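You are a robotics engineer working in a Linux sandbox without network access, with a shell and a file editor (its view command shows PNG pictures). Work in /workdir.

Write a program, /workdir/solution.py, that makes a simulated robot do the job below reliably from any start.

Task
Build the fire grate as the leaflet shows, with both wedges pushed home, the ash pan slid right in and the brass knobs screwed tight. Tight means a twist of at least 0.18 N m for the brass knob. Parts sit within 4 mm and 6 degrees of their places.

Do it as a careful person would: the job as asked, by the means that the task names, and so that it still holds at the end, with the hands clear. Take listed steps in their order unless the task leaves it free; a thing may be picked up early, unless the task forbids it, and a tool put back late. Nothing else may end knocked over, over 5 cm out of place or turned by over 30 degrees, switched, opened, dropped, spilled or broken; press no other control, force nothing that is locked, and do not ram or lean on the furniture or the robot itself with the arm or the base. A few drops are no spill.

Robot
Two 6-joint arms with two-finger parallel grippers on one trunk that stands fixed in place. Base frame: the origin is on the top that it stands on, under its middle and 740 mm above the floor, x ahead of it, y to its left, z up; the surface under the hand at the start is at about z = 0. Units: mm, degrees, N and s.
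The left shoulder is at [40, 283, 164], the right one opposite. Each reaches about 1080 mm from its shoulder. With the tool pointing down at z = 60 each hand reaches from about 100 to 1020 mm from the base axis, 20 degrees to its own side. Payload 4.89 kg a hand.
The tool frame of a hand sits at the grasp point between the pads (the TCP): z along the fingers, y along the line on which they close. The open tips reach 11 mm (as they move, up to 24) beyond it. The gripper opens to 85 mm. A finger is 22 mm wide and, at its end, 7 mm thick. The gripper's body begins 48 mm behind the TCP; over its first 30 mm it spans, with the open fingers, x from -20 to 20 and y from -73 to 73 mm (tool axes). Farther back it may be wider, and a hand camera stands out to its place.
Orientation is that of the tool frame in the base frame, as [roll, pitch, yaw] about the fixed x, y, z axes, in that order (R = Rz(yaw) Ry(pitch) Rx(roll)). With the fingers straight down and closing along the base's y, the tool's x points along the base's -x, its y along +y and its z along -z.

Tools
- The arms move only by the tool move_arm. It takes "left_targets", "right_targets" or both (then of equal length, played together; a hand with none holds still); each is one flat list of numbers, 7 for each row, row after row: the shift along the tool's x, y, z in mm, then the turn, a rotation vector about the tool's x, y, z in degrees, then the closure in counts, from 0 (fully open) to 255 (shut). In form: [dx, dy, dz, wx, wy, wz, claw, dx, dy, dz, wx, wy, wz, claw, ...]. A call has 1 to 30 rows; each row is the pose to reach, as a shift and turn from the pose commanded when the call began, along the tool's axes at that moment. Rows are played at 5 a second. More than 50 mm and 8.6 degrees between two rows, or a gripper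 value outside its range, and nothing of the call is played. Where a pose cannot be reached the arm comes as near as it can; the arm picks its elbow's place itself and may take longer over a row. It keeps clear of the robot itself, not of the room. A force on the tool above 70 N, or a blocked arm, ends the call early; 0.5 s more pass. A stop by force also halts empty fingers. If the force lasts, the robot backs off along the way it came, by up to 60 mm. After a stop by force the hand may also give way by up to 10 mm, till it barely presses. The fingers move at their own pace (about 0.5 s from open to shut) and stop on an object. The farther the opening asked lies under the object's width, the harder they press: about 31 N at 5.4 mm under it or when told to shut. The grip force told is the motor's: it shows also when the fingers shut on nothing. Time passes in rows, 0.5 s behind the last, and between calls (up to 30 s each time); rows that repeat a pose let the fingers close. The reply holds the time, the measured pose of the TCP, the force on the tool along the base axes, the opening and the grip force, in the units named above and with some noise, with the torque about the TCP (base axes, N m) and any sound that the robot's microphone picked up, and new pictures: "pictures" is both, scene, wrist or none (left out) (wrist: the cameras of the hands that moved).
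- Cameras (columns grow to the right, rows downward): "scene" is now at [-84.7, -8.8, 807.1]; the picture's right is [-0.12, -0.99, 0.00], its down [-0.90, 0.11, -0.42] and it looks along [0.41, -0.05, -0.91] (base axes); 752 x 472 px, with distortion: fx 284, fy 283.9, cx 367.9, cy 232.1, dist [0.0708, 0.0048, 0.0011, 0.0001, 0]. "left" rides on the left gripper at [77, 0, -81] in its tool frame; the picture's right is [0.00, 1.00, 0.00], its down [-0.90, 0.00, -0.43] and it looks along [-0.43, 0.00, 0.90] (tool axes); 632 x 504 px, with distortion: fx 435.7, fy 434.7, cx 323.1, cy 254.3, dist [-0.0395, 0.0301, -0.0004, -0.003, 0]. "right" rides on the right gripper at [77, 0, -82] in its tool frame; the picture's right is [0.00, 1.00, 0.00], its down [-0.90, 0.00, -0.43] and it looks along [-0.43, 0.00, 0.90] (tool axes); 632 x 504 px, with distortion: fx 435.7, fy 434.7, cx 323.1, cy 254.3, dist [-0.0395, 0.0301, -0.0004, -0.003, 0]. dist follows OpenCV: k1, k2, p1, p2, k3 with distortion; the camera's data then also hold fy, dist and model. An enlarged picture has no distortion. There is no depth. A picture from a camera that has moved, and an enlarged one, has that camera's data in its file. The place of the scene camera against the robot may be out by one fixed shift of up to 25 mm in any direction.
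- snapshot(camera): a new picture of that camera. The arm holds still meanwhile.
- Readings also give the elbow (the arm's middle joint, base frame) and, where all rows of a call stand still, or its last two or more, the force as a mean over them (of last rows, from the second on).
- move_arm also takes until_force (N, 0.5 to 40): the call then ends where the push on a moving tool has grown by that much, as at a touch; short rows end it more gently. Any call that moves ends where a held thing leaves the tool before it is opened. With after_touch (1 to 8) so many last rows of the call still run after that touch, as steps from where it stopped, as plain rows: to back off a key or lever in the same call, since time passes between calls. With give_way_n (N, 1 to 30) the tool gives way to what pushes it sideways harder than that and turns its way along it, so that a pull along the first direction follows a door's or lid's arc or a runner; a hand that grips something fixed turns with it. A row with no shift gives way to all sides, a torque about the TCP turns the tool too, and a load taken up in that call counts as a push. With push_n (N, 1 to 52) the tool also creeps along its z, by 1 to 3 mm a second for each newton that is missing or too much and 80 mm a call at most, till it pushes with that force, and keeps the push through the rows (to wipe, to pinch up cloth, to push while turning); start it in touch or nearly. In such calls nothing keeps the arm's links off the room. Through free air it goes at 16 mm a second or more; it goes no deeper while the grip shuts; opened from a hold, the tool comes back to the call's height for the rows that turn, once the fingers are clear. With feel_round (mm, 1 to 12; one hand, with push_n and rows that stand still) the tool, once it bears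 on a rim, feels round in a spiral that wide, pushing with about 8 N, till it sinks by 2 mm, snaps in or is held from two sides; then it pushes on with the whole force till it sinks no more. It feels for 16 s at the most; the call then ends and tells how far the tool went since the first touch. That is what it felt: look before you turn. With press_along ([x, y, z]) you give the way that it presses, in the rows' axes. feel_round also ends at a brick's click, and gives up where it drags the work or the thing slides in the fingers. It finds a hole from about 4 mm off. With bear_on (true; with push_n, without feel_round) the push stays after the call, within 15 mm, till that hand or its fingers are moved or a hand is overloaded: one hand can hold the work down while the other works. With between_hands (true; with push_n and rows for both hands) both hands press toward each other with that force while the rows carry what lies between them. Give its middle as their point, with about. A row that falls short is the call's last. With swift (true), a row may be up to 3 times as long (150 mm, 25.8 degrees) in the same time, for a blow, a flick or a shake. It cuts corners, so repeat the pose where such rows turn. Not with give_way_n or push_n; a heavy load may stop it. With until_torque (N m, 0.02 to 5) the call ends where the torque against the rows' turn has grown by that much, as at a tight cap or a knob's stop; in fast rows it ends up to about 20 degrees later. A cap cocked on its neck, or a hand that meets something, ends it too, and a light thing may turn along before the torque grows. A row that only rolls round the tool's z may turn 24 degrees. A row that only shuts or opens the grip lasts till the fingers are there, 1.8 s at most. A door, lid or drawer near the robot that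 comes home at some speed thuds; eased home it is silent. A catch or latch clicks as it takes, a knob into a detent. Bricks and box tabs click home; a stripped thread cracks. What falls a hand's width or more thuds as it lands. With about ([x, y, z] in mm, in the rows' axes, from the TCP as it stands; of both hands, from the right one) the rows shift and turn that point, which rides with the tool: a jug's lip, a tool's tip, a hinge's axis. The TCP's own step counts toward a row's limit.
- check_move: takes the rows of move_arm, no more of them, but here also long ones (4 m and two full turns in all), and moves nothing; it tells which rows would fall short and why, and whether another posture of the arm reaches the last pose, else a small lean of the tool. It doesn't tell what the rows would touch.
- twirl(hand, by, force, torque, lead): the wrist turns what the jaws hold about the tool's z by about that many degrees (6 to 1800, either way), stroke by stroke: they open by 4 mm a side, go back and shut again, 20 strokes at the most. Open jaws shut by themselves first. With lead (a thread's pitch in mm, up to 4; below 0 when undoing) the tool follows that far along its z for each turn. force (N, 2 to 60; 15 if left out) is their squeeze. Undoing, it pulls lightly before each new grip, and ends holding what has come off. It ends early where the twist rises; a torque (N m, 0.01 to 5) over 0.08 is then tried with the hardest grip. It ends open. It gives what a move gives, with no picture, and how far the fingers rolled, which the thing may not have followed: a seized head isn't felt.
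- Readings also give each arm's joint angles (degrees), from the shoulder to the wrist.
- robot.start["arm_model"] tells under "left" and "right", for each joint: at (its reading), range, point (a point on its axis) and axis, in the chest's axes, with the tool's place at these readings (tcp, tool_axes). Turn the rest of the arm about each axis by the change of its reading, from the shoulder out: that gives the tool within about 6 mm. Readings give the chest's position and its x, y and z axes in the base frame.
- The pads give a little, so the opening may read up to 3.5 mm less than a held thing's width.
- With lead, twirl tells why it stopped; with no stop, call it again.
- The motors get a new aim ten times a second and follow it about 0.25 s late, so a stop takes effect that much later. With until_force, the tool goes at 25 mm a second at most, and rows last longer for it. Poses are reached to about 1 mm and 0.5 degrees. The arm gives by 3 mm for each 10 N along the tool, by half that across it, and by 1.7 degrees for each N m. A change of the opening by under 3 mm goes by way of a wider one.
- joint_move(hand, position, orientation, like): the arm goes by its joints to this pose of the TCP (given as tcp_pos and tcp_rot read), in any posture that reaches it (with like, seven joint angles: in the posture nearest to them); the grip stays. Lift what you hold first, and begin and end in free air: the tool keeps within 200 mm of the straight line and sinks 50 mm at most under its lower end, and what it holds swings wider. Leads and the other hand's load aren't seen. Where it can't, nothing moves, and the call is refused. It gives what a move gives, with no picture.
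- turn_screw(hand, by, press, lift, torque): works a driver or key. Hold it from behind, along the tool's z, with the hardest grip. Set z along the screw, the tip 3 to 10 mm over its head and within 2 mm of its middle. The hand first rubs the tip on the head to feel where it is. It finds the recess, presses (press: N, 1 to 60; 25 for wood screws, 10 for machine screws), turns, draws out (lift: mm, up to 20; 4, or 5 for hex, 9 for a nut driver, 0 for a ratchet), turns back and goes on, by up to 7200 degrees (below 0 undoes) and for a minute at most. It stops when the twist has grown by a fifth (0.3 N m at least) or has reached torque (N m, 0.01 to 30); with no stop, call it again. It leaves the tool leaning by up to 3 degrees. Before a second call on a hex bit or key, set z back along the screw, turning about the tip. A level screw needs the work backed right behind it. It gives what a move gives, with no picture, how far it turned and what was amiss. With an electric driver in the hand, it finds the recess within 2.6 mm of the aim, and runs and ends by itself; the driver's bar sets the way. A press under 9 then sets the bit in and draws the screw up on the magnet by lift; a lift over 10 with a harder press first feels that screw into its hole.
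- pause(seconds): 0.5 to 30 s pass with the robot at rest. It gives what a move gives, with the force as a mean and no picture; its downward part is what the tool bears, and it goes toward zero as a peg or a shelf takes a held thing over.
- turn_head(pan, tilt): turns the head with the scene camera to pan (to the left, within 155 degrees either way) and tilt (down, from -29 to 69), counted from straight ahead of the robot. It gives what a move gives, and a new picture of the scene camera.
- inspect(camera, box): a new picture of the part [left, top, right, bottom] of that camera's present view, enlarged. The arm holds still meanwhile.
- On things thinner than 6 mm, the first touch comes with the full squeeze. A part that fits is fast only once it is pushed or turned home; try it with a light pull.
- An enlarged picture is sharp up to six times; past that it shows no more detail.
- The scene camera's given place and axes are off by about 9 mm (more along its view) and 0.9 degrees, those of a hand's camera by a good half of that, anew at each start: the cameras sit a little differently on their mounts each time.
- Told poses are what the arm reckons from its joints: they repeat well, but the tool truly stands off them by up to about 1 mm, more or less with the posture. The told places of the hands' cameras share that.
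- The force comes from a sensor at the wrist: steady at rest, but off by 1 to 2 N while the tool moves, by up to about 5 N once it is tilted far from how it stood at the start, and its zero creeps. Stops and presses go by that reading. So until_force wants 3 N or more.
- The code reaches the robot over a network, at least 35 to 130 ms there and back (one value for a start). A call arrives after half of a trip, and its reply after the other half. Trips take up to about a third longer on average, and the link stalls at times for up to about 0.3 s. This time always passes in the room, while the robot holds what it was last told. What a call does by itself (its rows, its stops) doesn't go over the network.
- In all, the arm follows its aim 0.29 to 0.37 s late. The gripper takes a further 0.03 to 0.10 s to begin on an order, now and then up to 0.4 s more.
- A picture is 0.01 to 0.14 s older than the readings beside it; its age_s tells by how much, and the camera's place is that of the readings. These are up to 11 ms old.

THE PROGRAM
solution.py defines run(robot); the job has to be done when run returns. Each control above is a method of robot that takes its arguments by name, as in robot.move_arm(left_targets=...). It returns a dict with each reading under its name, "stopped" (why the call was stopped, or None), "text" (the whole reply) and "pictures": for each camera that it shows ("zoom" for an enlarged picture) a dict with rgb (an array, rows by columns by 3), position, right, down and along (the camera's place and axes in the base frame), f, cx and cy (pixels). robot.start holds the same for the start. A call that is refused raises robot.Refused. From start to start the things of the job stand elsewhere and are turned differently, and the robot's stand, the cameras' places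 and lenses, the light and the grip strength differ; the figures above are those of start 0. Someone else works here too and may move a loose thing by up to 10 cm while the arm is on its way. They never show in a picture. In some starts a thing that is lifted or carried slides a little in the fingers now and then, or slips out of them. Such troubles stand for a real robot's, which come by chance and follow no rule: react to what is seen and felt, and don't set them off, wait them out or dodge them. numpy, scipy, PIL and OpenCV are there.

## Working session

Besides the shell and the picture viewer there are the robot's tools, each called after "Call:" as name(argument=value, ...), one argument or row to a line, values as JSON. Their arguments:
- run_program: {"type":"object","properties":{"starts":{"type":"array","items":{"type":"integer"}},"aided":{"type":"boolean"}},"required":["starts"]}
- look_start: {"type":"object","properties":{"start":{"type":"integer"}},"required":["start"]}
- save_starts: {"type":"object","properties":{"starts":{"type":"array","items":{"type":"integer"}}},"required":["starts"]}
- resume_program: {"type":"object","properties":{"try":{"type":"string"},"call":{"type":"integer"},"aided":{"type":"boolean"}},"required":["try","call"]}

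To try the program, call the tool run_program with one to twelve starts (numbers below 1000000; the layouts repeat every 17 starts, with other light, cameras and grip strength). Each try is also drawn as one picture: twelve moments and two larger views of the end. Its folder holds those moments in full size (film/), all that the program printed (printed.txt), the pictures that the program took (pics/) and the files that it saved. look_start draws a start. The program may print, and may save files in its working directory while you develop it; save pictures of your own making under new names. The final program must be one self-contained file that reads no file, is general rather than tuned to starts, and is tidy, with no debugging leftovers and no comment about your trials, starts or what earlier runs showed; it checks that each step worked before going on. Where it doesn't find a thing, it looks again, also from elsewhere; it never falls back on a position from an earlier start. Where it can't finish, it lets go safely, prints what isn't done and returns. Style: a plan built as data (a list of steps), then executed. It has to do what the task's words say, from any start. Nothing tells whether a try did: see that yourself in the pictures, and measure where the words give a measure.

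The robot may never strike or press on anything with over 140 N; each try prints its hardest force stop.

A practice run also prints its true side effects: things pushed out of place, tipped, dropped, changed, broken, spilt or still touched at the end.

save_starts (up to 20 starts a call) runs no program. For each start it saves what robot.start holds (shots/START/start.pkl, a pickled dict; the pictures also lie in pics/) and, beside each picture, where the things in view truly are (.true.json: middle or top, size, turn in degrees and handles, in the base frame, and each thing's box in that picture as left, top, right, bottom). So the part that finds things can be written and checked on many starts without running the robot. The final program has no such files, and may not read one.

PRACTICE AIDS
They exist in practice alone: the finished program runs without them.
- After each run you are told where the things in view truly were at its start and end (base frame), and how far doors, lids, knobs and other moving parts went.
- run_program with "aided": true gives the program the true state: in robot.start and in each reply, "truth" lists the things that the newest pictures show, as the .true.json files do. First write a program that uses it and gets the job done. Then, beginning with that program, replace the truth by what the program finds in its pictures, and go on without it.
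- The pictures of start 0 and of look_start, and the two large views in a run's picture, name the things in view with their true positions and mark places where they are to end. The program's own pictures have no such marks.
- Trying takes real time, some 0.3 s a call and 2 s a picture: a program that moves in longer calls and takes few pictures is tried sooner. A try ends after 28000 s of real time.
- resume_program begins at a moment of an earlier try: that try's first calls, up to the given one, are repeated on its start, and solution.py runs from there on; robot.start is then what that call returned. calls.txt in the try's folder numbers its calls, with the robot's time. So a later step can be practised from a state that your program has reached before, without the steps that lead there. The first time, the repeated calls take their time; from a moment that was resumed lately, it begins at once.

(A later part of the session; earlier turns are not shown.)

Call:
run_program(
  starts=[51,52,55,56,57,59,61,63,64,66],
  aided=true,
)

```text
start 51: the program ran to its end; ended at 1598 s after 674 calls; force stops 0; side effects: none; picture: runs/021_start51/film.png
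truly, at the start (base frame, mm): grate frame middle [371.0, 14.0, 44.0], turned 89.0 degrees; grate bar middle [270.0, 440.0, 20.0], turned -8.0 degrees; grate bar middle [49.0, 177.0, 20.0], turned -97.0 degrees; grate bar middle [418.0, 313.0, 20.0], turned 84.0 degrees; grate bar middle [233.0, 321.0, 20.0], turned 7.0 degrees; grate bar middle [252.0, 275.0, 20.0], turned 5.0 degrees; grate bar middle [294.0, 207.0, 20.0], turned 2.0 degrees; grate bar middle [285.0, 172.0, 20.0], turned 0.0 degrees; flat keeper middle [318.0, -391.0, 4.0], turned 99.0 degrees; bright wedge middle [486.0, -166.0, 9.0], turned -20.0 degrees; front post middle [445.0, -356.0, 69.0], turned -90.0 degrees; bright wedge middle [389.0, -322.0, 9.0], turned -78.0 degrees; front post middle [445.0, -414.0, 69.0], turned -90.0 degrees; plain rail middle [173.0, -18.0, 6.0], turned -91.0 degrees; twisted rail middle [132.0, -250.0, 6.0], turned 14.0 degrees; arched fireback middle [515.0, -310.0, 54.0], turned -90.0 degrees
truly, at the end (base frame, mm): grate frame middle [364.0, 46.0, 44.0], turned 95.0 degrees; grate bar middle [354.0, 107.0, 63.0], turned -175.0 degrees; grate bar middle [359.0, 45.0, 63.0], turned 5.0 degrees; grate bar middle [368.0, -48.0, 63.0], turned 5.0 degrees; grate bar middle [362.0, 14.0, 63.0], turned 5.0 degrees; grate bar middle [365.0, -17.0, 63.0], turned 5.0 degrees; grate bar middle [351.0, 138.0, 63.0], turned 5.0 degrees; grate bar middle [356.0, 76.0, 63.0], turned 5.0 degrees; flat keeper middle [359.0, 45.0, 62.0], turned 95.0 degrees; bright wedge middle [348.0, 168.0, 75.0], turned 96.0 degrees; front post middle [444.0, 176.0, 83.0], turned -88.0 degrees; bright wedge middle [370.0, -77.0, 75.0], turned -85.0 degrees; front post middle [466.0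, -67.0, 83.0], turned -88.0 degrees; plain rail middle [455.0, 54.0, 86.0], turned -85.0 degrees; twisted rail middle [455.0, 55.0, 132.0], turned 95.0 degrees; arched fireback middle [266.0, 37.0, 86.0], turned 95.0 degrees

start 52: the program ran to its end; ended at 3838 s after 1512 calls; force stops 0; side effects: none; picture: runs/021_start52/film.png
truly, at the start (base frame, mm): grate frame middle [354.0, 19.0, 44.0], turned -101.0 degrees; grate bar middle [251.0, 471.0, 20.0], turned 163.0 degrees; grate bar middle [261.0, 396.0, 20.0], turned -7.0 degrees; grate bar middle [232.0, 329.0, 20.0], turned 3.0 degrees; grate bar middle [134.0, 288.0, 20.0], turned -3.0 degrees; grate bar middle [200.0, 252.0, 20.0], turned -3.0 degrees; grate bar middle [154.0, 204.0, 20.0], turned -3.0 degrees; grate bar middle [146.0, 30.0, 20.0], turned 124.0 degrees; flat keeper middle [265.0, -320.0, 4.0], turned -90.0 degrees; bright wedge middle [317.0, -221.0, 9.0], turned 125.0 degrees; front post middle [395.0, -356.0, 69.0], turned -90.0 degrees; bright wedge middle [336.0, -316.0, 9.0], turned 124.0 degrees; front post middle [395.0, -414.0, 69.0], turned -90.0 degrees; plain rail middle [205.0, -315.0, 6.0], turned 92.0 degrees; twisted rail middle [105.0, -226.0, 6.0], turned -107.0 degrees; arched fireback middle [465.0, -310.0, 54.0], turned -90.0 degrees
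truly, at the end (base frame, mm): grate frame middle [350.0, 48.0, 44.0], turned -95.0 degrees; grate bar middle [362.0, 108.0, 63.0], turned -5.0 degrees; grate bar middle [365.0, 139.0, 63.0], turned -5.0 degrees; grate bar middle [350.0, -15.0, 63.0], turned 174.0 degrees; grate bar middle [356.0, 47.0, 63.0], turned -5.0 degrees; grate bar middle [359.0, 77.0, 63.0], turned -6.0 degrees; grate bar middle [347.0, -46.0, 63.0], turned -6.0 degrees; grate bar middle [353.0, 16.0, 63.0], turned 175.0 degrees; flat keeper middle [356.0, 47.0, 62.0], turned -95.0 degrees; bright wedge middle [344.0, -75.0, 75.0], turned -95.0 degrees; front post middle [271.0, 178.0, 83.0], turned -5.0 degrees; bright wedge middle [367.0, 169.0, 75.0], turned 85.0 degrees; front post middle [407.0, -4.0, 68.0], turned -114.0 degrees; plain rail middle [205.0, -315.0, 6.0], turned 92.0 degrees; twisted rail middle [105.0, -226.0, 6.0], turned -107.0 degrees; arched fireback middle [448.0, 38.0, 86.0], turned -96.0 degrees

start 55: the program ran to its end; ended at 1775 s after 723 calls; force stops 0; side effects: none; picture: runs/021_start55/film.png
truly, at the start (base frame, mm): grate frame middle [323.0, -69.0, 44.0], turned 9.0 degrees; grate bar middle [240.0, 467.0, 20.0], turned -171.0 degrees; grate bar middle [95.0, 303.0, 20.0], turned -178.0 degrees; grate bar middle [232.0, 124.0, 20.0], turned 176.0 degrees; grate bar middle [222.0, 255.0, 20.0], turned 2.0 degrees; grate bar middle [287.0, 211.0, 20.0], turned 7.0 degrees; grate bar middle [266.0, 172.0, 20.0], turned -1.0 degrees; grate bar middle [462.0, 138.0, 20.0], turned 17.0 degrees; flat keeper middle [317.0, -488.0, 4.0], turned 98.0 degrees; bright wedge middle [346.0, -294.0, 9.0], turned -113.0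 degrees; front post middle [445.0, -406.0, 69.0], turned -90.0 degrees; bright wedge middle [397.0, -382.0, 9.0], turned -97.0 degrees; front post middle [445.0, -464.0, 69.0], turned -90.0 degrees; plain rail middle [260.0, -370.0, 6.0], turned -90.0 degrees; twisted rail middle [185.0, -382.0, 6.0], turned -85.0 degrees; arched fireback middle [515.0, -360.0, 54.0], turned -90.0 degrees
truly, at the end (base frame, mm): grate frame middle [327.0, -42.0, 44.0], turned 1.0 degrees; grate bar middle [358.0, -37.0, 63.0], turned 91.0 degrees; grate bar middle [327.0, -37.0, 63.0], turned -89.0 degrees; grate bar middle [265.0, -38.0, 63.0], turned 91.0 degrees; grate bar middle [297.0, -38.0, 63.0], turned 91.0 degrees; grate bar middle [389.0, -37.0, 63.0], turned -89.0 degrees; grate bar middle [420.0, -36.0, 63.0], turned -89.0 degrees; grate bar middle [235.0, -39.0, 63.0], turned 91.0 degrees; flat keeper middle [327.0, -37.0, 62.0], turned -179.0 degrees; bright wedge middle [204.0, -39.0, 75.0], turned -179.0 degrees; front post middle [207.0, -136.0, 83.0], turned -2.0 degrees; bright wedge middle [450.0, -36.0, 75.0], turned 0.0 degrees; front post middle [451.0, -132.0, 83.0], turned -3.0 degrees; plain rail middle [329.0, -134.0, 86.0], turned 1.0 degrees; twisted rail middle [328.0, -134.0, 132.0], turned -179.0 degrees; arched fireback middle [326.0, 56.0, 86.0], turned 1.0 degrees

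start 56: the program ran to its end; ended at 1877 s after 750 calls; force stops 0; side effects: none; picture: runs/021_start56/film.png
truly, at the start (base frame, mm): grate frame middle [364.0, 57.0, 44.0], turned -89.0 degrees; grate bar middle [333.0, 384.0, 20.0], turned 26.0 degrees; grate bar middle [136.0, 70.0, 20.0], turned -63.0 degrees; grate bar middle [280.0, 312.0, 20.0], turned 3.0 degrees; grate bar middle [109.0, 207.0, 20.0], turned -1.0 degrees; grate bar middle [440.0, 332.0, 20.0], turned -93.0 degrees; flat keeper middle [262.0, -246.0, 4.0], turned -91.0 degrees; bright wedge middle [314.0, -138.0, 9.0], turned -122.0 degrees; front post middle [395.0, -306.0, 69.0], turned -90.0 degrees; bright wedge middle [312.0, -341.0, 9.0], turned 112.0 degrees; front post middle [395.0, -364.0, 69.0], turned -90.0 degrees; plain rail middle [215.0, -229.0, 6.0], turned 91.0 degrees; twisted rail middle [144.0, -264.0, 6.0], turned -91.0 degrees; arched fireback middle [465.0, -260.0, 54.0], turned -90.0 degrees; ash pan middle [571.0, 362.0, 14.0], turned 80.0 degrees; brass knob middle [415.0, -118.0, 17.0], turned -85.0 degrees
truly, at the end (base frame, mm): grate frame middle [372.0, 87.0, 44.0], turned -96.0 degrees; grate bar middle [386.0, 179.0, 63.0], turned 174.0 degrees; grate bar middle [379.0, 117.0, 63.0], turned -6.0 degrees; grate bar middle [368.0, -6.0, 63.0], turned -6.0 degrees; grate bar middle [373.0, 55.0, 63.0], turned -6.0 degrees; grate bar middle [370.0, 25.0, 63.0], turned -6.0 degrees; grate bar middle [377.0, 86.0, 63.0], turned -6.0 degrees; grate bar middle [383.0, 149.0, 63.0], turned 174.0 degrees; flat keeper middle [377.0, 87.0, 62.0], turned -96.0 degrees; bright wedge middle [389.0, 208.0, 75.0], turned 82.0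 degrees; front post middle [268.0, -25.0, 83.0], turned -100.0 degrees; bright wedge middle [364.0, -35.0, 75.0], turned -96.0 degrees; front post middle [292.0, 218.0, 83.0], turned -8.0 degrees; plain rail middle [281.0, 96.0, 86.0], turned -96.0 degrees; twisted rail middle [281.0, 97.0, 132.0], turned 85.0 degrees; arched fireback middle [469.0, 77.0, 86.0], turned -96.0 degrees

start 57: the program ran to its end; ended at 1913 s after 759 calls; force stops 0; side effects: none; picture: runs/021_start57/film.png
truly, at the start (base frame, mm): grate frame middle [300.0, 67.0, 44.0], turned -3.0 degrees; grate bar middle [286.0, 535.0, 20.0], turned 0.0 degrees; grate bar middle [244.0, 347.0, 20.0], turned -31.0 degrees; grate bar middle [159.0, 626.0, 20.0], turned -46.0 degrees; grate bar middle [350.0, 341.0, 20.0], turned -82.0 degrees; grate bar middle [87.0, 258.0, 20.0], turned 50.0 degrees; grate bar middle [291.0, 222.0, 20.0], turned -180.0 degrees; flat keeper middle [254.0, -205.0, 4.0], turned -83.0 degrees; bright wedge middle [346.0, -158.0, 9.0], turned 29.0 degrees; front post middle [395.0, -256.0, 69.0], turned -90.0 degrees; bright wedge middle [326.0, -324.0, 9.0], turned -38.0 degrees; front post middle [395.0, -314.0, 69.0], turned -90.0 degrees; plain rail middle [44.0, -279.0, 6.0], turned -172.0 degrees; twisted rail middle [91.0, 4.0, 6.0], turned 91.0 degrees; arched fireback middle [465.0, -210.0, 54.0], turned -90.0 degrees; ash pan middle [554.0, 443.0, 14.0], turned 114.0 degrees
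truly, at the end (base frame, mm): grate frame middle [298.0, 92.0, 44.0], turned 4.0 degrees; grate bar middle [205.0, 90.0, 63.0], turned -86.0 degrees; grate bar middle [267.0, 95.0, 63.0], turned -86.0 degrees; grate bar middle [360.0, 101.0, 63.0], turned -86.0 degrees; grate bar middle [298.0, 96.0, 63.0], turned -86.0 degrees; grate bar middle [236.0, 92.0, 63.0], turned -86.0 degrees; grate bar middle [329.0, 99.0, 63.0], turned 94.0 degrees; grate bar middle [391.0, 103.0, 63.0], turned 94.0 degrees; flat keeper middle [298.0, 96.0, 62.0], turned 4.0 degrees; bright wedge middle [176.0, 88.0, 75.0], turned -176.0 degrees; front post middle [182.0, -8.0, 83.0], turned 1.0 degrees; bright wedge middle [420.0, 105.0, 75.0], turned 2.0 degrees; front post middle [426.0, 9.0, 83.0], turned -179.0 degrees; plain rail middle [304.0, 0.0, 86.0], turned -176.0 degrees; twisted rail middle [304.0, 1.0, 132.0], turned 4.0 degrees; arched fireback middle [292.0, 189.0, 86.0], turned 4.0 degrees

start 59: the program ran to its end; ended at 2022 s after 821 calls; force stops 0; side effects: none; picture: runs/021_start59/film.png
truly, at the start (base frame, mm): grate frame middle [380.0, 52.0, 44.0], turned -84.0 degrees; grate bar middle [430.0, 532.0, 20.0], turned 177.0 degrees; grate bar middle [263.0, 273.0, 20.0], turned -13.0 degrees; grate bar middle [331.0, 381.0, 20.0], turned -7.0 degrees; grate bar middle [336.0, 449.0, 20.0], turned -3.0 degrees; grate bar middle [123.0, 167.0, 20.0], turned 47.0 degrees; grate bar middle [285.0, 222.0, 20.0], turned 0.0 degrees; flat keeper middle [299.0, -280.0, 4.0], turned -85.0 degrees; bright wedge middle [392.0, -158.0, 9.0], turned -65.0 degrees; front post middle [445.0, -306.0, 69.0], turned -90.0 degrees;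 bright wedge middle [380.0, -265.0, 9.0], turned 96.0 degrees; front post middle [445.0, -364.0, 69.0], turned -90.0 degrees; plain rail middle [158.0, -397.0, 6.0], turned -91.0 degrees; twisted rail middle [176.0, -83.0, 6.0], turned 104.0 degrees; arched fireback middle [515.0, -260.0, 54.0], turned -90.0 degrees; ash pan middle [564.0, 366.0, 14.0], turned 157.0 degrees
truly, at the end (base frame, mm): grate frame middle [387.0, 85.0, 44.0], turned -91.0 degrees; grate bar middle [391.0, 85.0, 63.0], turned -1.0 degrees; grate bar middle [391.0, 23.0, 63.0], turned -1.0 degrees; grate bar middle [391.0, -8.0, 63.0], turned -1.0 degrees; grate bar middle [392.0, 147.0, 63.0], turned -1.0 degrees; grate bar middle [393.0, 178.0, 63.0], turned 179.0 degrees; grate bar middle [392.0, 116.0, 63.0], turned -1.0 degrees; grate bar middle [391.0, 54.0, 63.0], turned -1.0 degrees; flat keeper middle [391.0, 85.0, 62.0], turned -91.0 degrees; bright wedge middle [394.0, 208.0, 75.0], turned 89.0 degrees; front post middle [293.0, -35.0, 83.0], turned -93.0 degrees; bright wedge middle [390.0, -37.0, 75.0], turned -91.0 degrees; front post middle [297.0, 209.0, 83.0], turned -4.0 degrees; plain rail middle [295.0, 87.0, 86.0], turned -91.0 degrees; twisted rail middle [295.0, 87.0, 132.0], turned -91.0 degrees; arched fireback middle [485.0, 84.0, 86.0], turned -91.0 degrees

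start 61: the program ran to its end; ended at 1809 s after 732 calls; force stops 0; side effects: none; picture: runs/021_start61/film.png
truly, at the start (base frame, mm): grate frame middle [400.0, 72.0, 44.0], turned -91.0 degrees; grate bar middle [311.0, 527.0, 20.0], turned 135.0 degrees; grate bar middle [292.0, 419.0, 20.0], turned -11.0 degrees; grate bar middle [492.0, 233.0, 20.0], turned 179.0 degrees; grate bar middle [237.0, 245.0, 20.0], turned -97.0 degrees; grate bar middle [425.0, 389.0, 20.0], turned 88.0 degrees; grate bar middle [138.0, 16.0, 20.0], turned 167.0 degrees; grate bar middle [114.0, 252.0, 20.0], turned 54.0 degrees; flat keeper middle [390.0, -375.0, 4.0], turned 86.0 degrees; bright wedge middle [467.0, -178.0, 9.0], turned -125.0 degrees; front post middle [445.0, -306.0, 69.0], turned -90.0 degrees; bright wedge middle [218.0, -265.0, 9.0], turned 96.0 degrees; front post middle [445.0, -364.0, 69.0], turned -90.0 degrees; plain rail middle [295.0, -270.0, 6.0], turned -91.0 degrees; twisted rail middle [153.0, -169.0, 6.0], turned -78.0 degrees; arched fireback middle [515.0, -260.0, 54.0], turned -90.0 degrees
truly, at the end (base frame, mm): grate frame middle [400.0, 72.0, 44.0], turned -91.0 degrees; grate bar middle [404.0, -22.0, 63.0], turned -1.0 degrees; grate bar middle [405.0, 134.0, 63.0], turned -1.0 degrees; grate bar middle [406.0, 103.0, 63.0], turned 179.0 degrees; grate bar middle [405.0, 10.0, 63.0], turned 179.0 degrees; grate bar middle [406.0, 165.0, 63.0], turned -1.0 degrees; grate bar middle [404.0, 40.0, 63.0], turned 179.0 degrees; grate bar middle [405.0, 72.0, 63.0], turned 0.0 degrees; flat keeper middle [405.0, 72.0, 62.0], turned 89.0 degrees; bright wedge middle [404.0, -51.0, 75.0], turned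 -91.0 degrees; front post middle [307.0, -49.0, 83.0], turned -94.0 degrees; bright wedge middle [407.0, 195.0, 75.0], turned 89.0 degrees; front post middle [309.0, 195.0, 83.0], turned -4.0 degrees; plain rail middle [308.0, 73.0, 86.0], turned -91.0 degrees; twisted rail middle [308.0, 73.0, 132.0], turned -90.0 degrees; arched fireback middle [498.0, 70.0, 86.0], turned -91.0 degrees

start 63: the program ran to its end; ended at 1656 s after 668 calls; force stops 0; side effects: none; picture: runs/021_start63/film.png
truly, at the start (base frame, mm): grate frame middle [367.0, 32.0, 44.0], turned -89.0 degrees; grate bar middle [313.0, 434.0, 20.0], turned -178.0 degrees; grate bar middle [307.0, 400.0, 20.0], turned 1.0 degrees; grate bar middle [190.0, 132.0, 20.0], turned 82.0 degrees; grate bar middle [186.0, 322.0, 20.0], turned 94.0 degrees; grate bar middle [302.0, 353.0, 20.0], turned 10.0 degrees; grate bar middle [316.0, 274.0, 20.0], turned 22.0 degrees; flat keeper middle [307.0, -273.0, 4.0], turned -88.0 degrees; bright wedge middle [373.0, -179.0, 9.0], turned 136.0 degrees; front post middle [445.0, -306.0, 69.0], turned -90.0 degrees; bright wedge middle [395.0, -273.0, 9.0], turned -87.0 degrees; front post middle [445.0, -364.0, 69.0], turned -90.0 degrees; plain rail middle [254.0, -273.0, 6.0], turned -90.0 degrees; twisted rail middle [132.0, -179.0, 6.0], turned -65.0 degrees; arched fireback middle [515.0, -260.0, 54.0], turned -90.0 degrees; ash pan middle [547.0, 353.0, 14.0], turned 34.0 degrees
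truly, at the end (base frame, mm): grate frame middle [374.0, 64.0, 44.0], turned -96.0 degrees; grate bar middle [382.0, 94.0, 63.0], turned 174.0 degrees; grate bar middle [373.0, 1.0, 63.0], turned -6.0 degrees; grate bar middle [376.0, 32.0, 63.0], turned -6.0 degrees; grate bar middle [386.0, 125.0, 63.0], turned 174.0 degrees; grate bar middle [379.0, 63.0, 63.0], turned 174.0 degrees; grate bar middle [389.0, 155.0, 63.0], turned -6.0 degrees; grate bar middle [369.0, -30.0, 63.0], turned -6.0 degrees; flat keeper middle [379.0, 63.0, 62.0], turned -96.0 degrees; bright wedge middle [392.0, 185.0, 75.0], turned 84.0 degrees; front post middle [270.0, -48.0, 83.0], turned -98.0 degrees; bright wedge middle [367.0, -59.0, 75.0], turned -96.0 degrees; front post middle [296.0, 194.0, 83.0], turned -10.0 degrees; plain rail middle [283.0, 73.0, 86.0], turned 84.0 degrees; twisted rail middle [283.0, 74.0, 132.0], turned 84.0 degrees; arched fireback middle [472.0, 54.0, 86.0], turned -96.0 degrees

start 64: the program ran to its end; ended at 1650 s after 683 calls; force stops 0; side effects: none; picture: runs/021_start64/film.png
truly, at the start (base frame, mm): grate frame middle [334.0, 83.0, 44.0], turned 89.0 degrees; grate bar middle [157.0, 180.0, 20.0], turned -122.0 degrees; grate bar middle [282.0, 408.0, 20.0], turned -6.0 degrees; grate bar middle [332.0, 508.0, 20.0], turned -51.0 degrees; grate bar middle [286.0, 342.0, 20.0], turned -1.0 degrees; grate bar middle [265.0, 291.0, 20.0], turned -4.0 degrees; grate bar middle [509.0, 147.0, 20.0], turned -103.0 degrees; grate bar middle [129.0, -6.0, 20.0], turned 91.0 degrees; flat keeper middle [307.0, -265.0, 4.0], turned -89.0 degrees; bright wedge middle [380.0, -150.0, 9.0], turned -107.0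 degrees; front post middle [445.0, -306.0, 69.0], turned -90.0 degrees; bright wedge middle [386.0, -313.0, 9.0], turned -104.0 degrees; front post middle [445.0, -364.0, 69.0], turned -90.0 degrees; plain rail middle [257.0, -262.0, 6.0], turned -88.0 degrees; twisted rail middle [135.0, -222.0, 6.0], turned 119.0 degrees; arched fireback middle [515.0, -260.0, 54.0], turned -90.0 degrees
truly, at the end (base frame, mm): grate frame middle [327.0, 112.0, 44.0], turned 96.0 degrees; grate bar middle [332.0, 19.0, 63.0], turned -174.0 degrees; grate bar middle [326.0, 81.0, 63.0], turned 6.0 degrees; grate bar middle [314.0, 204.0, 63.0], turned -174.0 degrees; grate bar middle [316.0, 173.0, 63.0], turned 6.0 degrees; grate bar middle [319.0, 142.0, 63.0], turned 6.0 degrees; grate bar middle [328.0, 50.0, 63.0], turned -174.0 degrees; grate bar middle [323.0, 112.0, 63.0], turned -174.0 degrees; flat keeper middle [323.0, 112.0, 62.0], turned -84.0 degrees; bright wedge middle [335.0, -10.0, 75.0], turned -84.0 degrees; front post middle [430.0, 0.0, 83.0], turned -88.0 degrees; bright wedge middle [311.0, 233.0, 75.0], turned 95.0 degrees; front post middle [407.0, 243.0, 83.0], turned -88.0 degrees; plain rail middle [418.0, 121.0, 86.0], turned -84.0 degrees; twisted rail middle [418.0, 121.0, 132.0], turned 96.0 degrees; arched fireback middle [230.0, 102.0, 86.0], turned 96.0 degrees

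start 66: the program ran to its end; ended at 1664 s after 670 calls; force stops 0; side effects: none; picture: runs/021_start66/film.png
truly, at the start (base frame, mm): grate frame middle [406.0, 46.0, 44.0], turned -87.0 degrees; grate bar middle [381.0, 526.0, 20.0], turned -87.0 degrees; grate bar middle [410.0, 319.0, 20.0], turned 86.0 degrees; grate bar middle [248.0, 430.0, 20.0], turned -4.0 degrees; grate bar middle [221.0, 348.0, 20.0], turned 20.0 degrees; grate bar middle [245.0, 165.0, 20.0], turned -101.0 degrees; grate bar middle [239.0, -37.0, 20.0], turned 87.0 degrees; grate bar middle [126.0, 51.0, 20.0], turned -65.0 degrees; flat keeper middle [307.0, -257.0, 4.0], turned -101.0 degrees; bright wedge middle [381.0, -165.0, 9.0], turned -85.0 degrees; front post middle [445.0, -306.0, 69.0], turned -90.0 degrees; bright wedge middle [389.0, -287.0, 9.0], turned 137.0 degrees; front post middle [445.0, -364.0, 69.0], turned -90.0 degrees; plain rail middle [81.0, -212.0, 6.0], turned -124.0 degrees; twisted rail middle [227.0, -292.0, 6.0], turned -91.0 degrees; arched fireback middle [515.0, -260.0, 54.0], turned -90.0 degrees
truly, at the end (base frame, mm): grate frame middle [406.0, 46.0, 44.0], turned -87.0 degrees; grate bar middle [407.0, 139.0, 63.0], turned -178.0 degrees; grate bar middle [408.0, 109.0, 63.0], turned 3.0 degrees; grate bar middle [410.0, 77.0, 63.0], turned 3.0 degrees; grate bar middle [413.0, 15.0, 63.0], turned 3.0 degrees; grate bar middle [414.0, -16.0, 63.0], turned -177.0 degrees; grate bar middle [415.0, -47.0, 63.0], turned -177.0 degrees; grate bar middle [412.0, 46.0, 63.0], turned 3.0 degrees; flat keeper middle [411.0, 46.0, 62.0], turned -87.0 degrees; bright wedge middle [416.0, -76.0, 75.0], turned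 -87.0 degrees; front post middle [320.0, -80.0, 83.0], turned -91.0 degrees; bright wedge middle [406.0, 169.0, 75.0], turned 92.0 degrees; front post middle [309.0, 164.0, 83.0], turned -1.0 degrees; plain rail middle [314.0, 42.0, 86.0], turned 93.0 degrees; twisted rail middle [314.0, 41.0, 132.0], turned -87.0 degrees; arched fireback middle [504.0, 51.0, 86.0], turned -88.0 degrees
```

```bash
cd /workdir; for d in runs/021_*; do echo "== $(basename $d) $(grep DROPS $d/printed.txt)"; grep -hE "Trouble|DEV p|Not done|undone|is built|BUG|passed its limit" $d/printed.txt | sed 's/; the commanded.*//' | cut -c1-110 | uniq -c | head -16; done
```

```text
== 021_start51 DROPS {'left post': 0.63, 'left knob in': 0.23} PUSH left wedge home PAN 2
      1 DEV pushed frame @ 266
      1 Trouble: the frame is not where it was
      1 Trouble: DEV drop at [ 482.5 -175.5  172.6]
      1 Trouble: DEV drop at [ 412.2 -229.6  141.3]
      1 undone []
== 021_start52 DROPS {'bar 4': 0.35, 'left post': 0.63} PUSH left wedge in PAN 0
      1 Trouble: the bar did not come up (stopped in row 13 (right hand): the held thing left the tool
      1 Trouble: DEV drop at [293.3 189.6 122.3]
      1 DEV pushed frame @ 313
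      1 Trouble: the frame is not where it was
      1 DEV pan makeshift @ 0 True
      1 Trouble: the fingers met something on their way to the pan
      1 Trouble: DEV drop at [417.1  -8.3 233.8]
      5 Trouble: no post was found
      1 undone ['right post', 'plain rail', 'twisted rail']
== 021_start55 DROPS {'keeper': 0.13, 'right knob in': 0.09} PUSH keeper PAN 2
      1 DEV pushed frame @ 216
      1 Trouble: DEV drop at [ 317.  -488.   145.3]
      1 Trouble: the frame is not where it was
      1 Trouble: DEV drop at [ 434.  -239.9   95.9]
      1 undone []
== 021_start56 DROPS {'ash pan in': 0.55, 'keeper': 0.65} PUSH left post PAN 0
      1 Trouble: DEV drop at [359.1 -79.9 142.6]
      1 DEV pan makeshift @ 0 True
      1 Trouble: the fingers met something on their way to the pan
      1 Trouble: DEV drop at [418.2 161.1 213.3]
      1 DEV pushed frame @ 495
      1 Trouble: the frame is not where it was
      1 undone []
== 021_start57 DROPS {'left post': 0.5, 'keeper': 0.12} PUSH left knob home PAN 0
      1 Trouble: DEV drop at [ 253.8 -204.   118.5]
      1 DEV pan makeshift @ 0 True
      1 DEV pan put @ 388
      1 Trouble: DEV drop at [ 328.5 -144.8  232.7]
      1 DEV pushed frame @ 661
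      1 Trouble: the frame is not where it was
      1 undone []
== 021_start59 DROPS {'right post': 0.45, 'left post': 0.26} PUSH left wedge in PAN 2
      1 DEV pushed frame @ 232
      1 Trouble: the frame is not where it was
      1 Trouble: the pan stopped short
      1 Trouble: DEV drop at [ 480.3 -266.   203.1]
      1 Trouble: DEV drop at [ 409.3 -183.4  172.9]
      2 Trouble: the plain rail did not come up (stopped in row 13 (right hand): the force on the tool changed by as m
      1 Trouble: no hand can bring the plain rail to its place
      1 undone []
== 021_start61 DROPS {'bar 4': 0.16, 'right wedge in': 0.41} PUSH  PAN 2
      1 Trouble: the left arm ended 138 mm short (stopped in row 9 (left hand): the held thing left the tool
      1 Trouble: DEV drop at [ 90.5 145.7 165.8]
      1 Trouble: the bar did not come up (stopped in row 10 (left hand): the held thing left the tool
      1 Trouble: the left arm ended 224 mm short (stopped in row 1 (right hand): the held thing left the tool
      1 Trouble: DEV drop at [ 454.4 -168.   128.4]
      1 undone []
== 021_start63 DROPS {'right post': 0.15, 'right knob in': 0.35} PUSH left wedge in PAN 2
      1 Trouble: the left arm ended 1 mm short (stopped in row 19 (left hand): the held thing left the tool
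      1 DEV pushed frame @ 234
      1 Trouble: the fingers closed to 0.0 mm on the wedge
      1 Trouble: DEV drop at [ 441.6 -292.7  172.1]
      1 Trouble: DEV drop at [ 437.6 -145.7  182.1]
      1 undone []
== 021_start64 DROPS {'keeper': 0.67, 'twisted rail': 0.09} PUSH left knob home PAN 2
      1 Trouble: DEV drop at [364.5 -56.6 142.7]
      1 Trouble: DEV drop at [ 136.7 -220.   113.4]
      1 DEV pushed frame @ 579
      1 Trouble: the frame is not where it was
      1 undone []
== 021_start66 DROPS {'bar 4': 0.15, 'right wedge in': 0.49} PUSH  PAN 1
      1 Trouble: DEV drop at [123.8  58.4 124.6]
      1 Trouble: DEV drop at [ 399.2 -142.3   83.6]
      1 DEV pan makeshift @ 1 True
      1 DEV pan put @ 441
      1 undone []
```

```bash
cd /workdir; sec(){ awk "/$2/{p=1} /$3/{p=0} p" runs/$1/printed.txt | grep -v '^ *$\|     frame ' | tr -s ' ' | sed 's/; the commanded.*//' | cut -c1-${W:-150}; }; echo "--66"; sec 021_start66 'CK 13 ' 'DEV pan put' ; echo "--52"; sec 021_start52 'CK 13 ' 'CK 13_'; echo "--59"; sec 021_start59 'CK 14 ' 'CK 15 ';  sec 021_start59 'CK 17 ' 'CK 18 '
```

```text
--66
CK 13 ash pan in call 413 t 838.3 cpu 79
DEV pan makeshift @ 1 True
 move pan [581. 405. 0.] left at [ 0. 58.9 30.5] z [ 0. 0. -1.] open 24 cost 4.8
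 look 416 0.76 [ 1.1 -0.4 0. 0. 0. 0.2]
 down 418 [-0.3 -0.2 0. -0.3 -0.2 -0.1] F [ 0.1 -0.3 0.3] M [3. 1. 4.] w 24.4
 lifted 420 F [ 0. 0.2 -4.8] M [-10. -28. 2.] w 3.1
 grip 422 [0.87, 0.82] [ 0.9 -0.2 -0.1 -0.5 0.6 -0.2]
 [424] stopped in row 12 (left hand): touch
--52
CK 13 ash pan in call 450 t 966.1 cpu 93
DEV pan makeshift @ 0 True
 move pan [501. 392. 0.] left at [ 0. -70.4 31. ] z [-0. -0.3 -1. ] open 36 cost 3.5
 look 453 0.82 [ 0.2 2.7 0. 0. 0. -0.2]
 [455] stopped in row 7 (left hand): touch
 down 455 [ -0.1 -0. -18.8 -0. -0.1 0.1] F [1.7 0.7 1.6] M [-5. 25. -7.] w 35.8
Trouble: the fingers met something on their way to the pan
 @ 455 staged/take/grip 
--59
CK 14 ash pan home call 406 t 786.0 cpu 48
 [411] stopped in row 29 (left hand): touch
 pan home 411 [-1.3 -0.1 0.7 0. 0.2 -0.1] F [-2.6 -0.5 0.9] M [ 1. -14. -3.] w 0.0
 seat 416 [0.84, 0.82] [ 0.3 -2.3 -0.4 -1.6 -0. -0.3]
Trouble: the pan stopped short
 @ 416 staged/perform/push_pan 
CK 14_416 ash pan home call 416 t 809.5 cpu 49
 leaflet [0.77, 0.77] 2
 doubt knob [ 422. -221. 17.] 0.06 0.3
 found knob 2.52 [ 469.3 -227.1 15.1] [-0.9 0.1 0.5]
 [439] stopped in row 8 (left hand): touch
 pan home 439 [-1.1 -0.4 1.4 -0.1 0.3 0. ] F [-3.1 -0.5 0.7] M [ 6. -24. -2.] w 0.0
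 seat 444 [0.8, 0.84] [-0.2 -0.1 -0.3 0. 0. -0.1]
CK 17 plain rail call 545 t 1097.4 cpu 74
 move plain rail [ 158. -397. 0.] right at [88.8 0. 26.7] z [-0.7 0. -0.7] open 33.4 cost 10.5
 look 547 0.95 [ 0.9 -0.5 0. 0. 0. 0.3]
 down 549 [-0.1 0.2 0.2 -0.1 0. 0.2] F [-0.7 1.8 -0.4] M [-27. -10. 10.] w 33.6
 [551] stopped in row 13 (right hand): touch
Trouble: the plain rail did not come up (stopped in row 13 (right hand): the force on the tool changed by as much as was asked
 @ 551 staged/perform/set_in/lower/fetch/shift_aside/pick_up/take 
CK 17_551 plain rail call 551 t 1113.5 cpu 75
 [554] stopped in row 12 (right hand): touch
 leaflet [0.77, 0.77] 2
 move plain rail [ 157. -397. -0.] right at [88.8 0. 26.7] z [-0.7 0. -0.7] open 33.4 cost 10.9
 look 574 0.91 [-0.4 0.1 0. 0. 0. -0. ]
 down 576 [ 0.2 -0.4 0.6 0.1 -0.3 0.3] F [-0.2 2. 0. ] M [-24. -6. 6.] w 33.6
 [578] stopped in row 13 (right hand): touch
Trouble: the plain rail did not come up (stopped in row 13 (right hand): the force on the tool changed by as much as was asked
 @ 578 staged/perform/set_in/lower/fetch/shift_aside/pick_up/take 
CK 17_578 plain rail call 578 t 1173.8 cpu 80
 [581] stopped in row 12 (right hand): touch
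 leaflet [0.77, 0.76] 2
 move twisted rail [176. -84. 0.] right at [ 0. 0. 26.1] z [ 0. 0. -1.] open 33 cost 1.7
 look 604 0.88 [0.3 0.1 0. 0. 0. 0.2]
 down 606 [ 0.1 0.5 0.4 -0.2 -0. 0.2] F [-0.2 0.1 -0.4] M [-1. -3. 1.] w 33.3
 lifted 608 F [-0.1 0.1 -3.3] M [-2. -2. 0.] w 11.5
 [610] stopped in row 12 (right hand): touch
Trouble: no hand can bring the plain rail to its place
 @ 628 staged/perform/set_in/lower/fetch 
CK 17_628 plain rail call 628 t 1302.3 cpu 94
 leaflet [0.78, 0.77] 2
 move plain rail [ 157. -397. 0.] right at [88.8 0. 26.7] z [-0.7 0. -0.7] open 33.4 cost 10.4
 look 644 0.96 [ 1.4 -2.3 -0. -0. -0. 1.8]
 down 646 [ 0.4 0.3 0.5 -0.2 0.2 -0.1] F [ 0. 1.8 -0.7] M [-29. -4. 2.] w 33.6
 lifted 648 F [-0.3 0.8 -3.5] M [-6. -7. 5.] w 12.2
 grip 650 [0.4, 0.83] [ 2.8 0.2 1.2 0.1 -14.7 -0. ]
 [652] stopped in row 12 (right hand): touch
 [653] the right wrist leant on something, up to 6 N
 [654] the right wrist leant on something, up to 6 N
 move plain rail [ 275. -175. 0.] right at [ 0. 0. 26.1] z [ 0. 0. -1.] open 33.4 cost 1.9
 look 670 0.95 [0.2 0. 0. 0. 0. 0.2]
 down 672 [-0. -0. 0.1 0. 0.2 -0.1] F [0.6 0. 0.1] M [-1. 9. 1.] w 33.6
 lifted 674 F [ 0.2 0.1 -3.2] M [-1. 2. 0.] w 12.2
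 grip 680 [0.83, 0.74] [ 0.7 0.1 -0.6 0.2 0.2 0.3]
 lean [ 0.2 -0.2] 0.02
 [683] stopped in row 17 (right hand): touch
 in 683 [-0.5 -0.6 -0.7 0. 0.1 0.2] F [-0.4 -0.3 -2.3] M [-10. -3. 1.] w 12.2
 seat 689 [0.86, 0.94] [ -0.2 0.1 0. -0. -0. 180. ]
```

```bash
cd /workdir; cat src/e_find.py; ls runs/021_start52/search*; cat t54.py
```

```text
# ---------------------------------------------------------------------------
# Finding things on the table
# ---------------------------------------------------------------------------

BORNE_OUT, CERTAIN = 0.6, 0.78
CELL = 2.0
CHART_SIZE = (396, 596)
CARGO = {"fireback holder": [("fireback", shift(z=8))], "post holder": [("post", shift(x, 0, 4)) for x in (-29, 29)]}
SCREENS = ("mast", "leaflet")
REVERSIBLE = ("keeper", "plain rail", "twisted rail")
SIDES_UP = [turn(X, 0), turn(X, 90), turn(X, -90), turn(Y, -90), turn(Y, 90), turn(X, 180)]


def with_cargo(body):
    return [body] + [Body(kind, local, body) for kind, local in CARGO.get(body.kind, ())]


def spread_out(points, count):
    chosen, distance = [], np.full(len(points), np.inf)
    while len(chosen) < min(count, len(points)):
        chosen.append(points[distance.argmax()])
        distance = np.minimum(distance, np.linalg.norm(points - chosen[-1], axis=1))
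    return np.array(chosen)


@lru_cache(maxsize=None)
def stencil(kind):
    """For a thing that stands upright: its pose, points on its top, and points on the table around it."""
    group = with_cargo(Body(kind, np.eye(4)))
    corners = np.vstack([carry(b.T, b.shape.corners) for b in group])
    step = 1.0 + 0.012 * group[0].shape.radius
    axes = [np.arange(low, high, step) for low, high in zip(corners.min(0) - (9, 9, 0), corners.max(0) + 9)]
    grid = np.stack(np.meshgrid(*axes[:2], [0.0], indexing="ij"), -1)[:, :, 0]
    for z in np.arange(corners[:, 2].max() - 0.5, 0, -1.5):
        for body in group:
            bare = np.nonzero(grid[..., 2] == 0)
            grid[(*bare, 2)] = z * (body.shape.distance(carry(inv(body.T), grid[bare] + z * Z)) < step / 4)
    covered = grid[..., 2] > 0
    inward, outward = (step * cv2.distanceTransform(np.uint8(m), cv2.DIST_L2, 3) for m in (covered, ~covered))
    top = spread_out(grid[np.abs(inward - 5) < 3.1], 50)
    grid[..., 2] = cv2.dilate(grid[..., 2], np.ones((2 * round(8 / step) + 1,) * 2))
    around = spread_out(grid[np.abs(outward - 6.5) < 1.7], 50)
    centre = np.r_[top[np.linalg.norm(top - top.mean(0), axis=1).argmin(), :2], 0]
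    return pose(-centre), top - centre, around - centre


def overlap(body, others):
    points = carry(body.T, body.shape.points[::3])
    return any(np.mean(other.shape.distance(carry(inv(other.T), points)) < 1.0) > 0.12 for other in others)


def drift(body, T):
    """How far any corner of a body is from where it would be in another pose."""
    return np.abs(carry(body.T - T, body.shape.corners)).max()


def well_seen(sights):
    return sum(s.matches()[1] >= 12 for s in sights) >= 2


def refit(views, group, screens, mm, degrees):
    """Fits the first body of a group, which carries the others, where it stands. Returns the support."""
    scan(sights_of(views, group, screens), sliding(group[0], mm, degrees), 2.5)
    return settle(sights_of(views, group, screens), sliding(group[0], 3, 5))


class Chart:
    """Where, by several views, something other than the bare table or a known body is seen."""

    def __init__(self, views, table, known):
        self.views, self.known, self.maps = views, list(known), []
        self.T = table.T @ shift(*-np.multiply(CHART_SIZE, CELL / 2))
        for view in views:
            free = self.uncovered(view, self.known)
            if free.sum() > 500:
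                light = np.log(self.from_above(view, view.image ** 2 / 4 - 8) + 1e-3)
                hue, level = light[..., ::2] - light[..., 1:2], light[..., 1]
                odd_hue = np.linalg.norm(hue - np.median(hue[free], 0), axis=2)
                table_level = np.minimum(np.where(free, level, 0), np.percentile(level[free], 90))
                table_level = cv2.morphologyEx(np.float32(table_level), cv2.MORPH_CLOSE, np.ones((21, 21)))
                thing = np.maximum(ramp(odd_hue, 0.05, 0.12), ramp(table_level - level, 0.25, 0.6))
                self.maps.append((view, np.float32(np.dstack([thing * free, free]))))

    def from_above(self, view, image):
        L = (inv(view.T) @ self.T)[:3, [0, 1, 3]] * (CELL, CELL, 1)
        return cv2.warpPerspective(image, view.K @ L, CHART_SIZE, flags=cv2.INTER_LINEAR | cv2.WARP_INVERSE_MAP)

    def uncovered(self, view, bodies):
        mask = view.clear.copy()
        for body in [*bodies, *view.grippers]:
            view.paint(mask, body.shape.solids, body.T, 0)
        return self.from_above(view, cv2.erode(mask, np.ones((5, 5)))) > 0

    def layer(self, z):
        """For each cell at a height, the share of views that see something along it."""
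        total = np.zeros((*CHART_SIZE[::-1], 2), np.float32)
        for view, chart in self.maps:
            x, y, height = carry(inv(self.T), view.T[:3, 3])
            k = max(0.05, 1 - z / height)
            total += cv2.warpAffine(chart, np.array([[k, 0, (1 - k) * x / CELL], [0, k, (1 - k) * y / CELL]]), CHART_SIZE)
        return np.pad((total[..., 0] + 0.04) / (total[..., 1] + 0.1), 120, constant_values=0.4)

    def guesses(self, kind, count):
        """The poses at which a thing's stencil suits the chart best, with their scores."""
        layer = lru_cache(maxsize=None)(self.layer)
        rest, top, around = stencil(kind)
        width, points, found = layer(0).shape[1], np.r_[top, around], []
        weights = np.r_[np.full(len(top), 1 / len(top)), np.full(len(around), -0.7 / len(around))]
        heights = 5 * np.rint(points[:, 2] / 5)
        anchors = np.flatnonzero(layer(heights[np.abs(top[:, :2]).sum(1).argmin()]) > 0.45)
        best, best_yaw = np.zeros(len(anchors)), np.zeros(len(anchors))
        for yaw in np.arange(0, 360, 450 / SHAPES[kind].radius):
            offsets = np.rint(carry(turn(Z, yaw), points)[:, :2] / CELL).astype(int) @ (1, width)
            score = sum(w * layer(z).take(anchors + o) for w, z, o in zip(weights, heights, offsets))
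            best_yaw[score > best] = yaw
            best = np.maximum(best, score)
        places = CELL * (np.c_[anchors % width, anchors // width] - 120)
        while len(found) < count and best.max(initial=0) > 0.35:
            i = best.argmax()
            found.append((float(best[i]), self.T @ flat(*places[i], best_yaw[i]) @ rest))
            best[np.linalg.norm(places - places[i], axis=1) < 20] = 0
        return found

    def find(self, kind, wanted):
        """Up to `wanted` things of a kind that are not yet known, each followed by what it carries."""
        trials, sure = [], {}
        for score, T in self.guesses(kind, 6 * wanted + 6):
            group = with_cargo(Body(kind, T))
            better = [body for body in sure if sure[body] > score + 0.12]
            if len(better) < wanted and len(trials) < 3 * wanted + 6 and not overlap(group[0], self.known + better):
                share = refit(self.views, group, self.known + group, 8, 12)
                trials.append((share + score / 2, share, group))
                if share > CERTAIN and not overlap(group[0], sure):
                    sure[group[0]] = score
        found = []
        for merit, share, group in sorted(trials, key=lambda trial: -trial[0]):
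            if share > BORNE_OUT and len(found) < wanted and not overlap(group[0], self.known):
                found.append(group)
                self.known += group
        print('   find', kind, [(round(s, 2), round(2 * (m - s), 2)) for m, s, g in trials if g in found], 'not', max([(round(s, 2), round(2 * (m - s), 2)) for m, s, g in trials if not overlap(g[0], self.known)], default=0))  #DBG
        for view, chart in self.maps:
            chart *= self.uncovered(view, sum(found, []))[..., None]
        return sum(found, [])


def near_brass(view):
    warmth = np.log(view.image[..., 0] / view.image[..., 2])
    return cv2.dilate(np.uint8(warmth > np.median(warmth) + 0.15), np.ones((7, 7)))


def at_rest(part):
    """Tidies the measured pose of a part: the right way up if both ways are alike, and level if it nearly is."""
    T = part.T
    if T[2, 2] < 0 and part.kind in REVERSIBLE:
        T = T @ shift(z=2 * part.shape.middle[2]) @ turn(X, 180)
    if T[2, 2] > math.cos(2.5 / part.shape.radius) and abs(T[2, 3]) < 3:
        T = flat(*part.middle[:2], heading(T[:3, 0])) @ shift(*-part.shape.middle[:2])
    part.put(T)
    part.put(shift(z=max(0, -part.lowest)) @ T)
    return part


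class Clues:
    """The edges in some views that no known body explains, and the points in space at which they meet."""

    def __init__(self, views, table, known, brass=False):
        self.views, self.known, self.brass = views, list(known), brass
        self.maps = [self.unexplained(view, table) for view in views]
        grid = carry(table.T, np.mgrid[-396:400:8, -596:600:8, 6:170:10].reshape(3, -1).T)
        near, seen = np.zeros((2, len(grid)))
        for view, maps in zip(views, self.maps):
            local = carry(inv(view.T), grid)
            distance = maps.min(0)[view.cells(view.pixels(local))]
            seen += distance < UNSEEN
            near += (distance < UNSEEN) & (distance * local[:, 2] < 6 * view.focal[0])
        share = near / (seen + 1)
        self.points, self.weights = grid[share > 0.55], share[share > 0.55] ** 8

    def unexplained(self, view, table):
        """Edge maps of what is not known, in which what lies behind known bodies counts as unseen."""
        mask, covered = np.zeros((2, *view.clear.shape), np.uint8)
        view.paint(mask, [box(x, x + 99, y, y + 99, 0, 0) for x in range(-396, 396, 99) for y in range(-594, 594, 99)],
                   table.T, 1)
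        for body in [*view.grippers, *(body for body in self.known if body.kind in SCREENS)]:
            view.paint(mask, body.shape.solids, body.T, 0)
        mask = cv2.erode(mask & view.clear, np.ones((9, 9)))
        for body in self.known:
            view.paint(covered, body.shape.solids, body.T, 1)
            sight = Sight(view, body, self.known, most=3000)
            ends = [view.pixels(carry(sight.L, sight.points + mm * sight.tangents)) for mm in (-2, 2)]
            if len(sight.points):
                cv2.polylines(mask, np.stack(ends, 1).round().astype(np.int32), False, 0, 5)
        maps = view.edge_maps((mask & near_brass(view) if self.brass else mask) > 0)
        return np.where((covered >= mask) & (maps > 3), UNSEEN, maps)

    def spots(self, count):
        """The places at which most is unexplained."""
        weights, found = self.weights.copy(), []
        centres = self.points[np.argsort(-weights)[:3000:6]]
        around = cdist(centres, self.points)
        while len(found) < count and weights.any():
            best = ((around < 40) @ weights).argmax()
            found.append(centres[best])
            weights[around[best] < 160] = 0
        return found

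    def guess(self, shape, side_up, rng, count=12000):
        """The pose with about that side up in which a shape explains the clues best."""
        probe = cdist(spread_out(shape.points, 40), shape.points).argmin(1)
        points, tangents = shape.points[probe] - shape.middle, shape.tangents[probe]

        def score(R, t, tolerance):
            t[:, 2] = np.maximum(t[:, 2], -(R[:, 2] @ points.T).min(1))
            return sum(view.fitness(maps, R, t, points, tangents, tolerance, unseen=0.22)
                       for view, maps in zip(self.views, self.maps))

        tilts = rng.normal(size=(count, 2)) * rng.choice([2, 12, 25], (count, 1))
        R = Rotation.from_euler("xyz", np.c_[tilts, rng.uniform(0, 360, count)], degrees=True).as_matrix() @ side_up[:3, :3]
        t = rng.choice(self.points, count, p=self.weights / self.weights.sum())
        t -= np.einsum("nij,nj->ni", R, rng.choice(points, count))
        t[::2, 2] = 0
        scores = np.concatenate([score(R[i:i + 1000], t[i:i + 1000], 8) for i in range(0, count, 1000)])
        for keep, tolerance in ((80, 7), (60, 6), (40, 5), (30, 4), (20, 3), (10, 2.5), (5, 2), (3, 2)):
            best = np.repeat(np.argsort(-scores)[:keep], 1200 // keep)
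            steps = rng.normal(size=(keep, 1200 // keep, 6)) * tolerance * rng.uniform(0.2, 0.9, (keep, 1200 // keep, 1))
            steps[:, 0] = 0
            steps = steps.reshape(-1, 6) / np.r_[1, 1, 1, np.sqrt(shape.half @ shape.half - shape.half ** 2)]
            R, t = R[best] @ Rotation.from_rotvec(steps[:, 3:]).as_matrix(), t[best] + steps[:, :3]
            scores = score(R, t, tolerance).reshape(keep, -1)
            scores = np.where(scores == scores.max(1, keepdims=True), scores, 0).ravel()
        return pose(t[scores.argmax()], R[scores.argmax()]) @ pose(-shape.middle)

    def freshness(self, sights):
        """The share of a body's outline that lies on unexplained edges."""
        hits = sum(s.view.fitness(self.maps[self.views.index(s.view)], s.body.T[None, :3, :3], s.body.T[None, :3, 3],
                                  s.points[s.outline], s.tangents[s.outline], 2, unseen=0)[0] for s in sights)
        return hits / (sum(s.matches()[1] for s in sights) + 4)

    def merit(self, body, likely=False):
        """Fits a body, and tells how well the views bear it out; 0 if they don't, or if nothing carries it."""
        before, slack = body.T, sliding if likely else floating
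        scan(sights_of(self.views, [body], self.known), slack(body, 3, 250 / body.shape.radius), 2)
        for _ in range(3):
            sights = sights_of(self.views, [body], self.known)
            share = settle(sights, slack(body, 3, 10)) + 0.2 * self.brass
        fresh, seen = self.freshness(sights) + 0.1 * self.brass, sum(s.matches()[1] for s in sights)
        if likely and drift(body, before) < 8:
            share, fresh = share + 0.08, fresh + 0.2
        merit = (2 * share + fresh) * (seen / (seen + 1.5 * body.shape.radius / body.shape.spacing)) ** 2
        rest = min(body.lowest, *(max(separation(body, other, 9), -9 * (other.kind not in CARGO)) for other in self.known))
        return merit * (well_seen(sights) and share > 0.74 and fresh > 0.38 and merit > 1.86 and abs(rest) < 4.5)

    def find(self, kind, likely):
        """A part of a kind, in one of the likely poses or in any other; or None."""
        rng = np.random.default_rng(0)
        merits = {body: self.merit(body, level) for level in (True, False) for body in (Body(kind, T) for T in likely)}
        for _ in range(3):
            guesses = [Body(kind, self.guess(SHAPES[kind], side_up, rng)) for side_up in SIDES_UP if self.weights.any()]
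            for body in guesses:
                merits[body] = self.merit(body)
                self.weights[np.linalg.norm(self.points - body.middle, axis=1) < 35] = 0
            best = max(merits, key=merits.get)
            if merits[best]:
                print('   found', kind, round(merits[best], 2), best.middle, best.T[2, :3])  #DBG
                return at_rest(best)
        print('   not found', kind)  #DBG
        return None
runs/021_start52/search0191.pkl
runs/021_start52/search0243.pkl
runs/021_start52/search0543.pkl
runs/021_start52/search0604.pkl
runs/021_start52/search0618.pkl
runs/021_start52/search0633.pkl
runs/021_start52/search0646.pkl
runs/021_start52/search0661.pkl
runs/021_start52/search0674.pkl
runs/021_start52/search0711.pkl
runs/021_start52/search0726.pkl
runs/021_start52/search0787.pkl
runs/021_start52/search0801.pkl
runs/021_start52/search0817.pkl
runs/021_start52/search0830.pkl
runs/021_start52/search0845.pkl
runs/021_start52/search0860.pkl
runs/021_start52/search0875.pkl
runs/021_start52/search0890.pkl
runs/021_start52/search0951.pkl
runs/021_start52/search0965.pkl
runs/021_start52/search0981.pkl
runs/021_start52/search0994.pkl
runs/021_start52/search1008.pkl
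runs/021_start52/search1021.pkl
runs/021_start52/search1036.pkl
runs/021_start52/search1051.pkl
runs/021_start52/search1112.pkl
runs/021_start52/search1126.pkl
runs/021_start52/search1141.pkl
runs/021_start52/search1154.pkl
runs/021_start52/search1169.pkl
runs/021_start52/search1185.pkl
runs/021_start52/search1200.pkl
runs/021_start52/search1215.pkl
runs/021_start52/search1276.pkl
runs/021_start52/search1290.pkl
runs/021_start52/search1303.pkl
runs/021_start52/search1316.pkl
runs/021_start52/search1333.pkl
runs/021_start52/search1349.pkl
runs/021_start52/search1364.pkl
runs/021_start52/search1379.pkl
runs/021_start52/search1440.pkl
runs/021_start52/search1454.pkl
runs/021_start52/search1470.pkl
runs/021_start52/search1483.pkl
runs/021_start52/search1496.pkl
runs/021_start52/search1512.pkl
from off import *
f=sys.argv[1]; d=pickle.load(open(f,'rb')); V=load_views(d['views']); B=[Body(k,T) for k,T in d['bodies']]
b=[x for x in B if x.kind==sys.argv[2]]; print([xyy(x.T) for x in b])
ims=[cv2.resize(draw(v,b,screens=[]),(632,504)) for v in V]+[np.zeros((504,632,3),np.uint8)]*6
cv2.imwrite('v/a.png',np.vstack([np.hstack(ims[:3]),np.hstack(ims[3:6])]))
```

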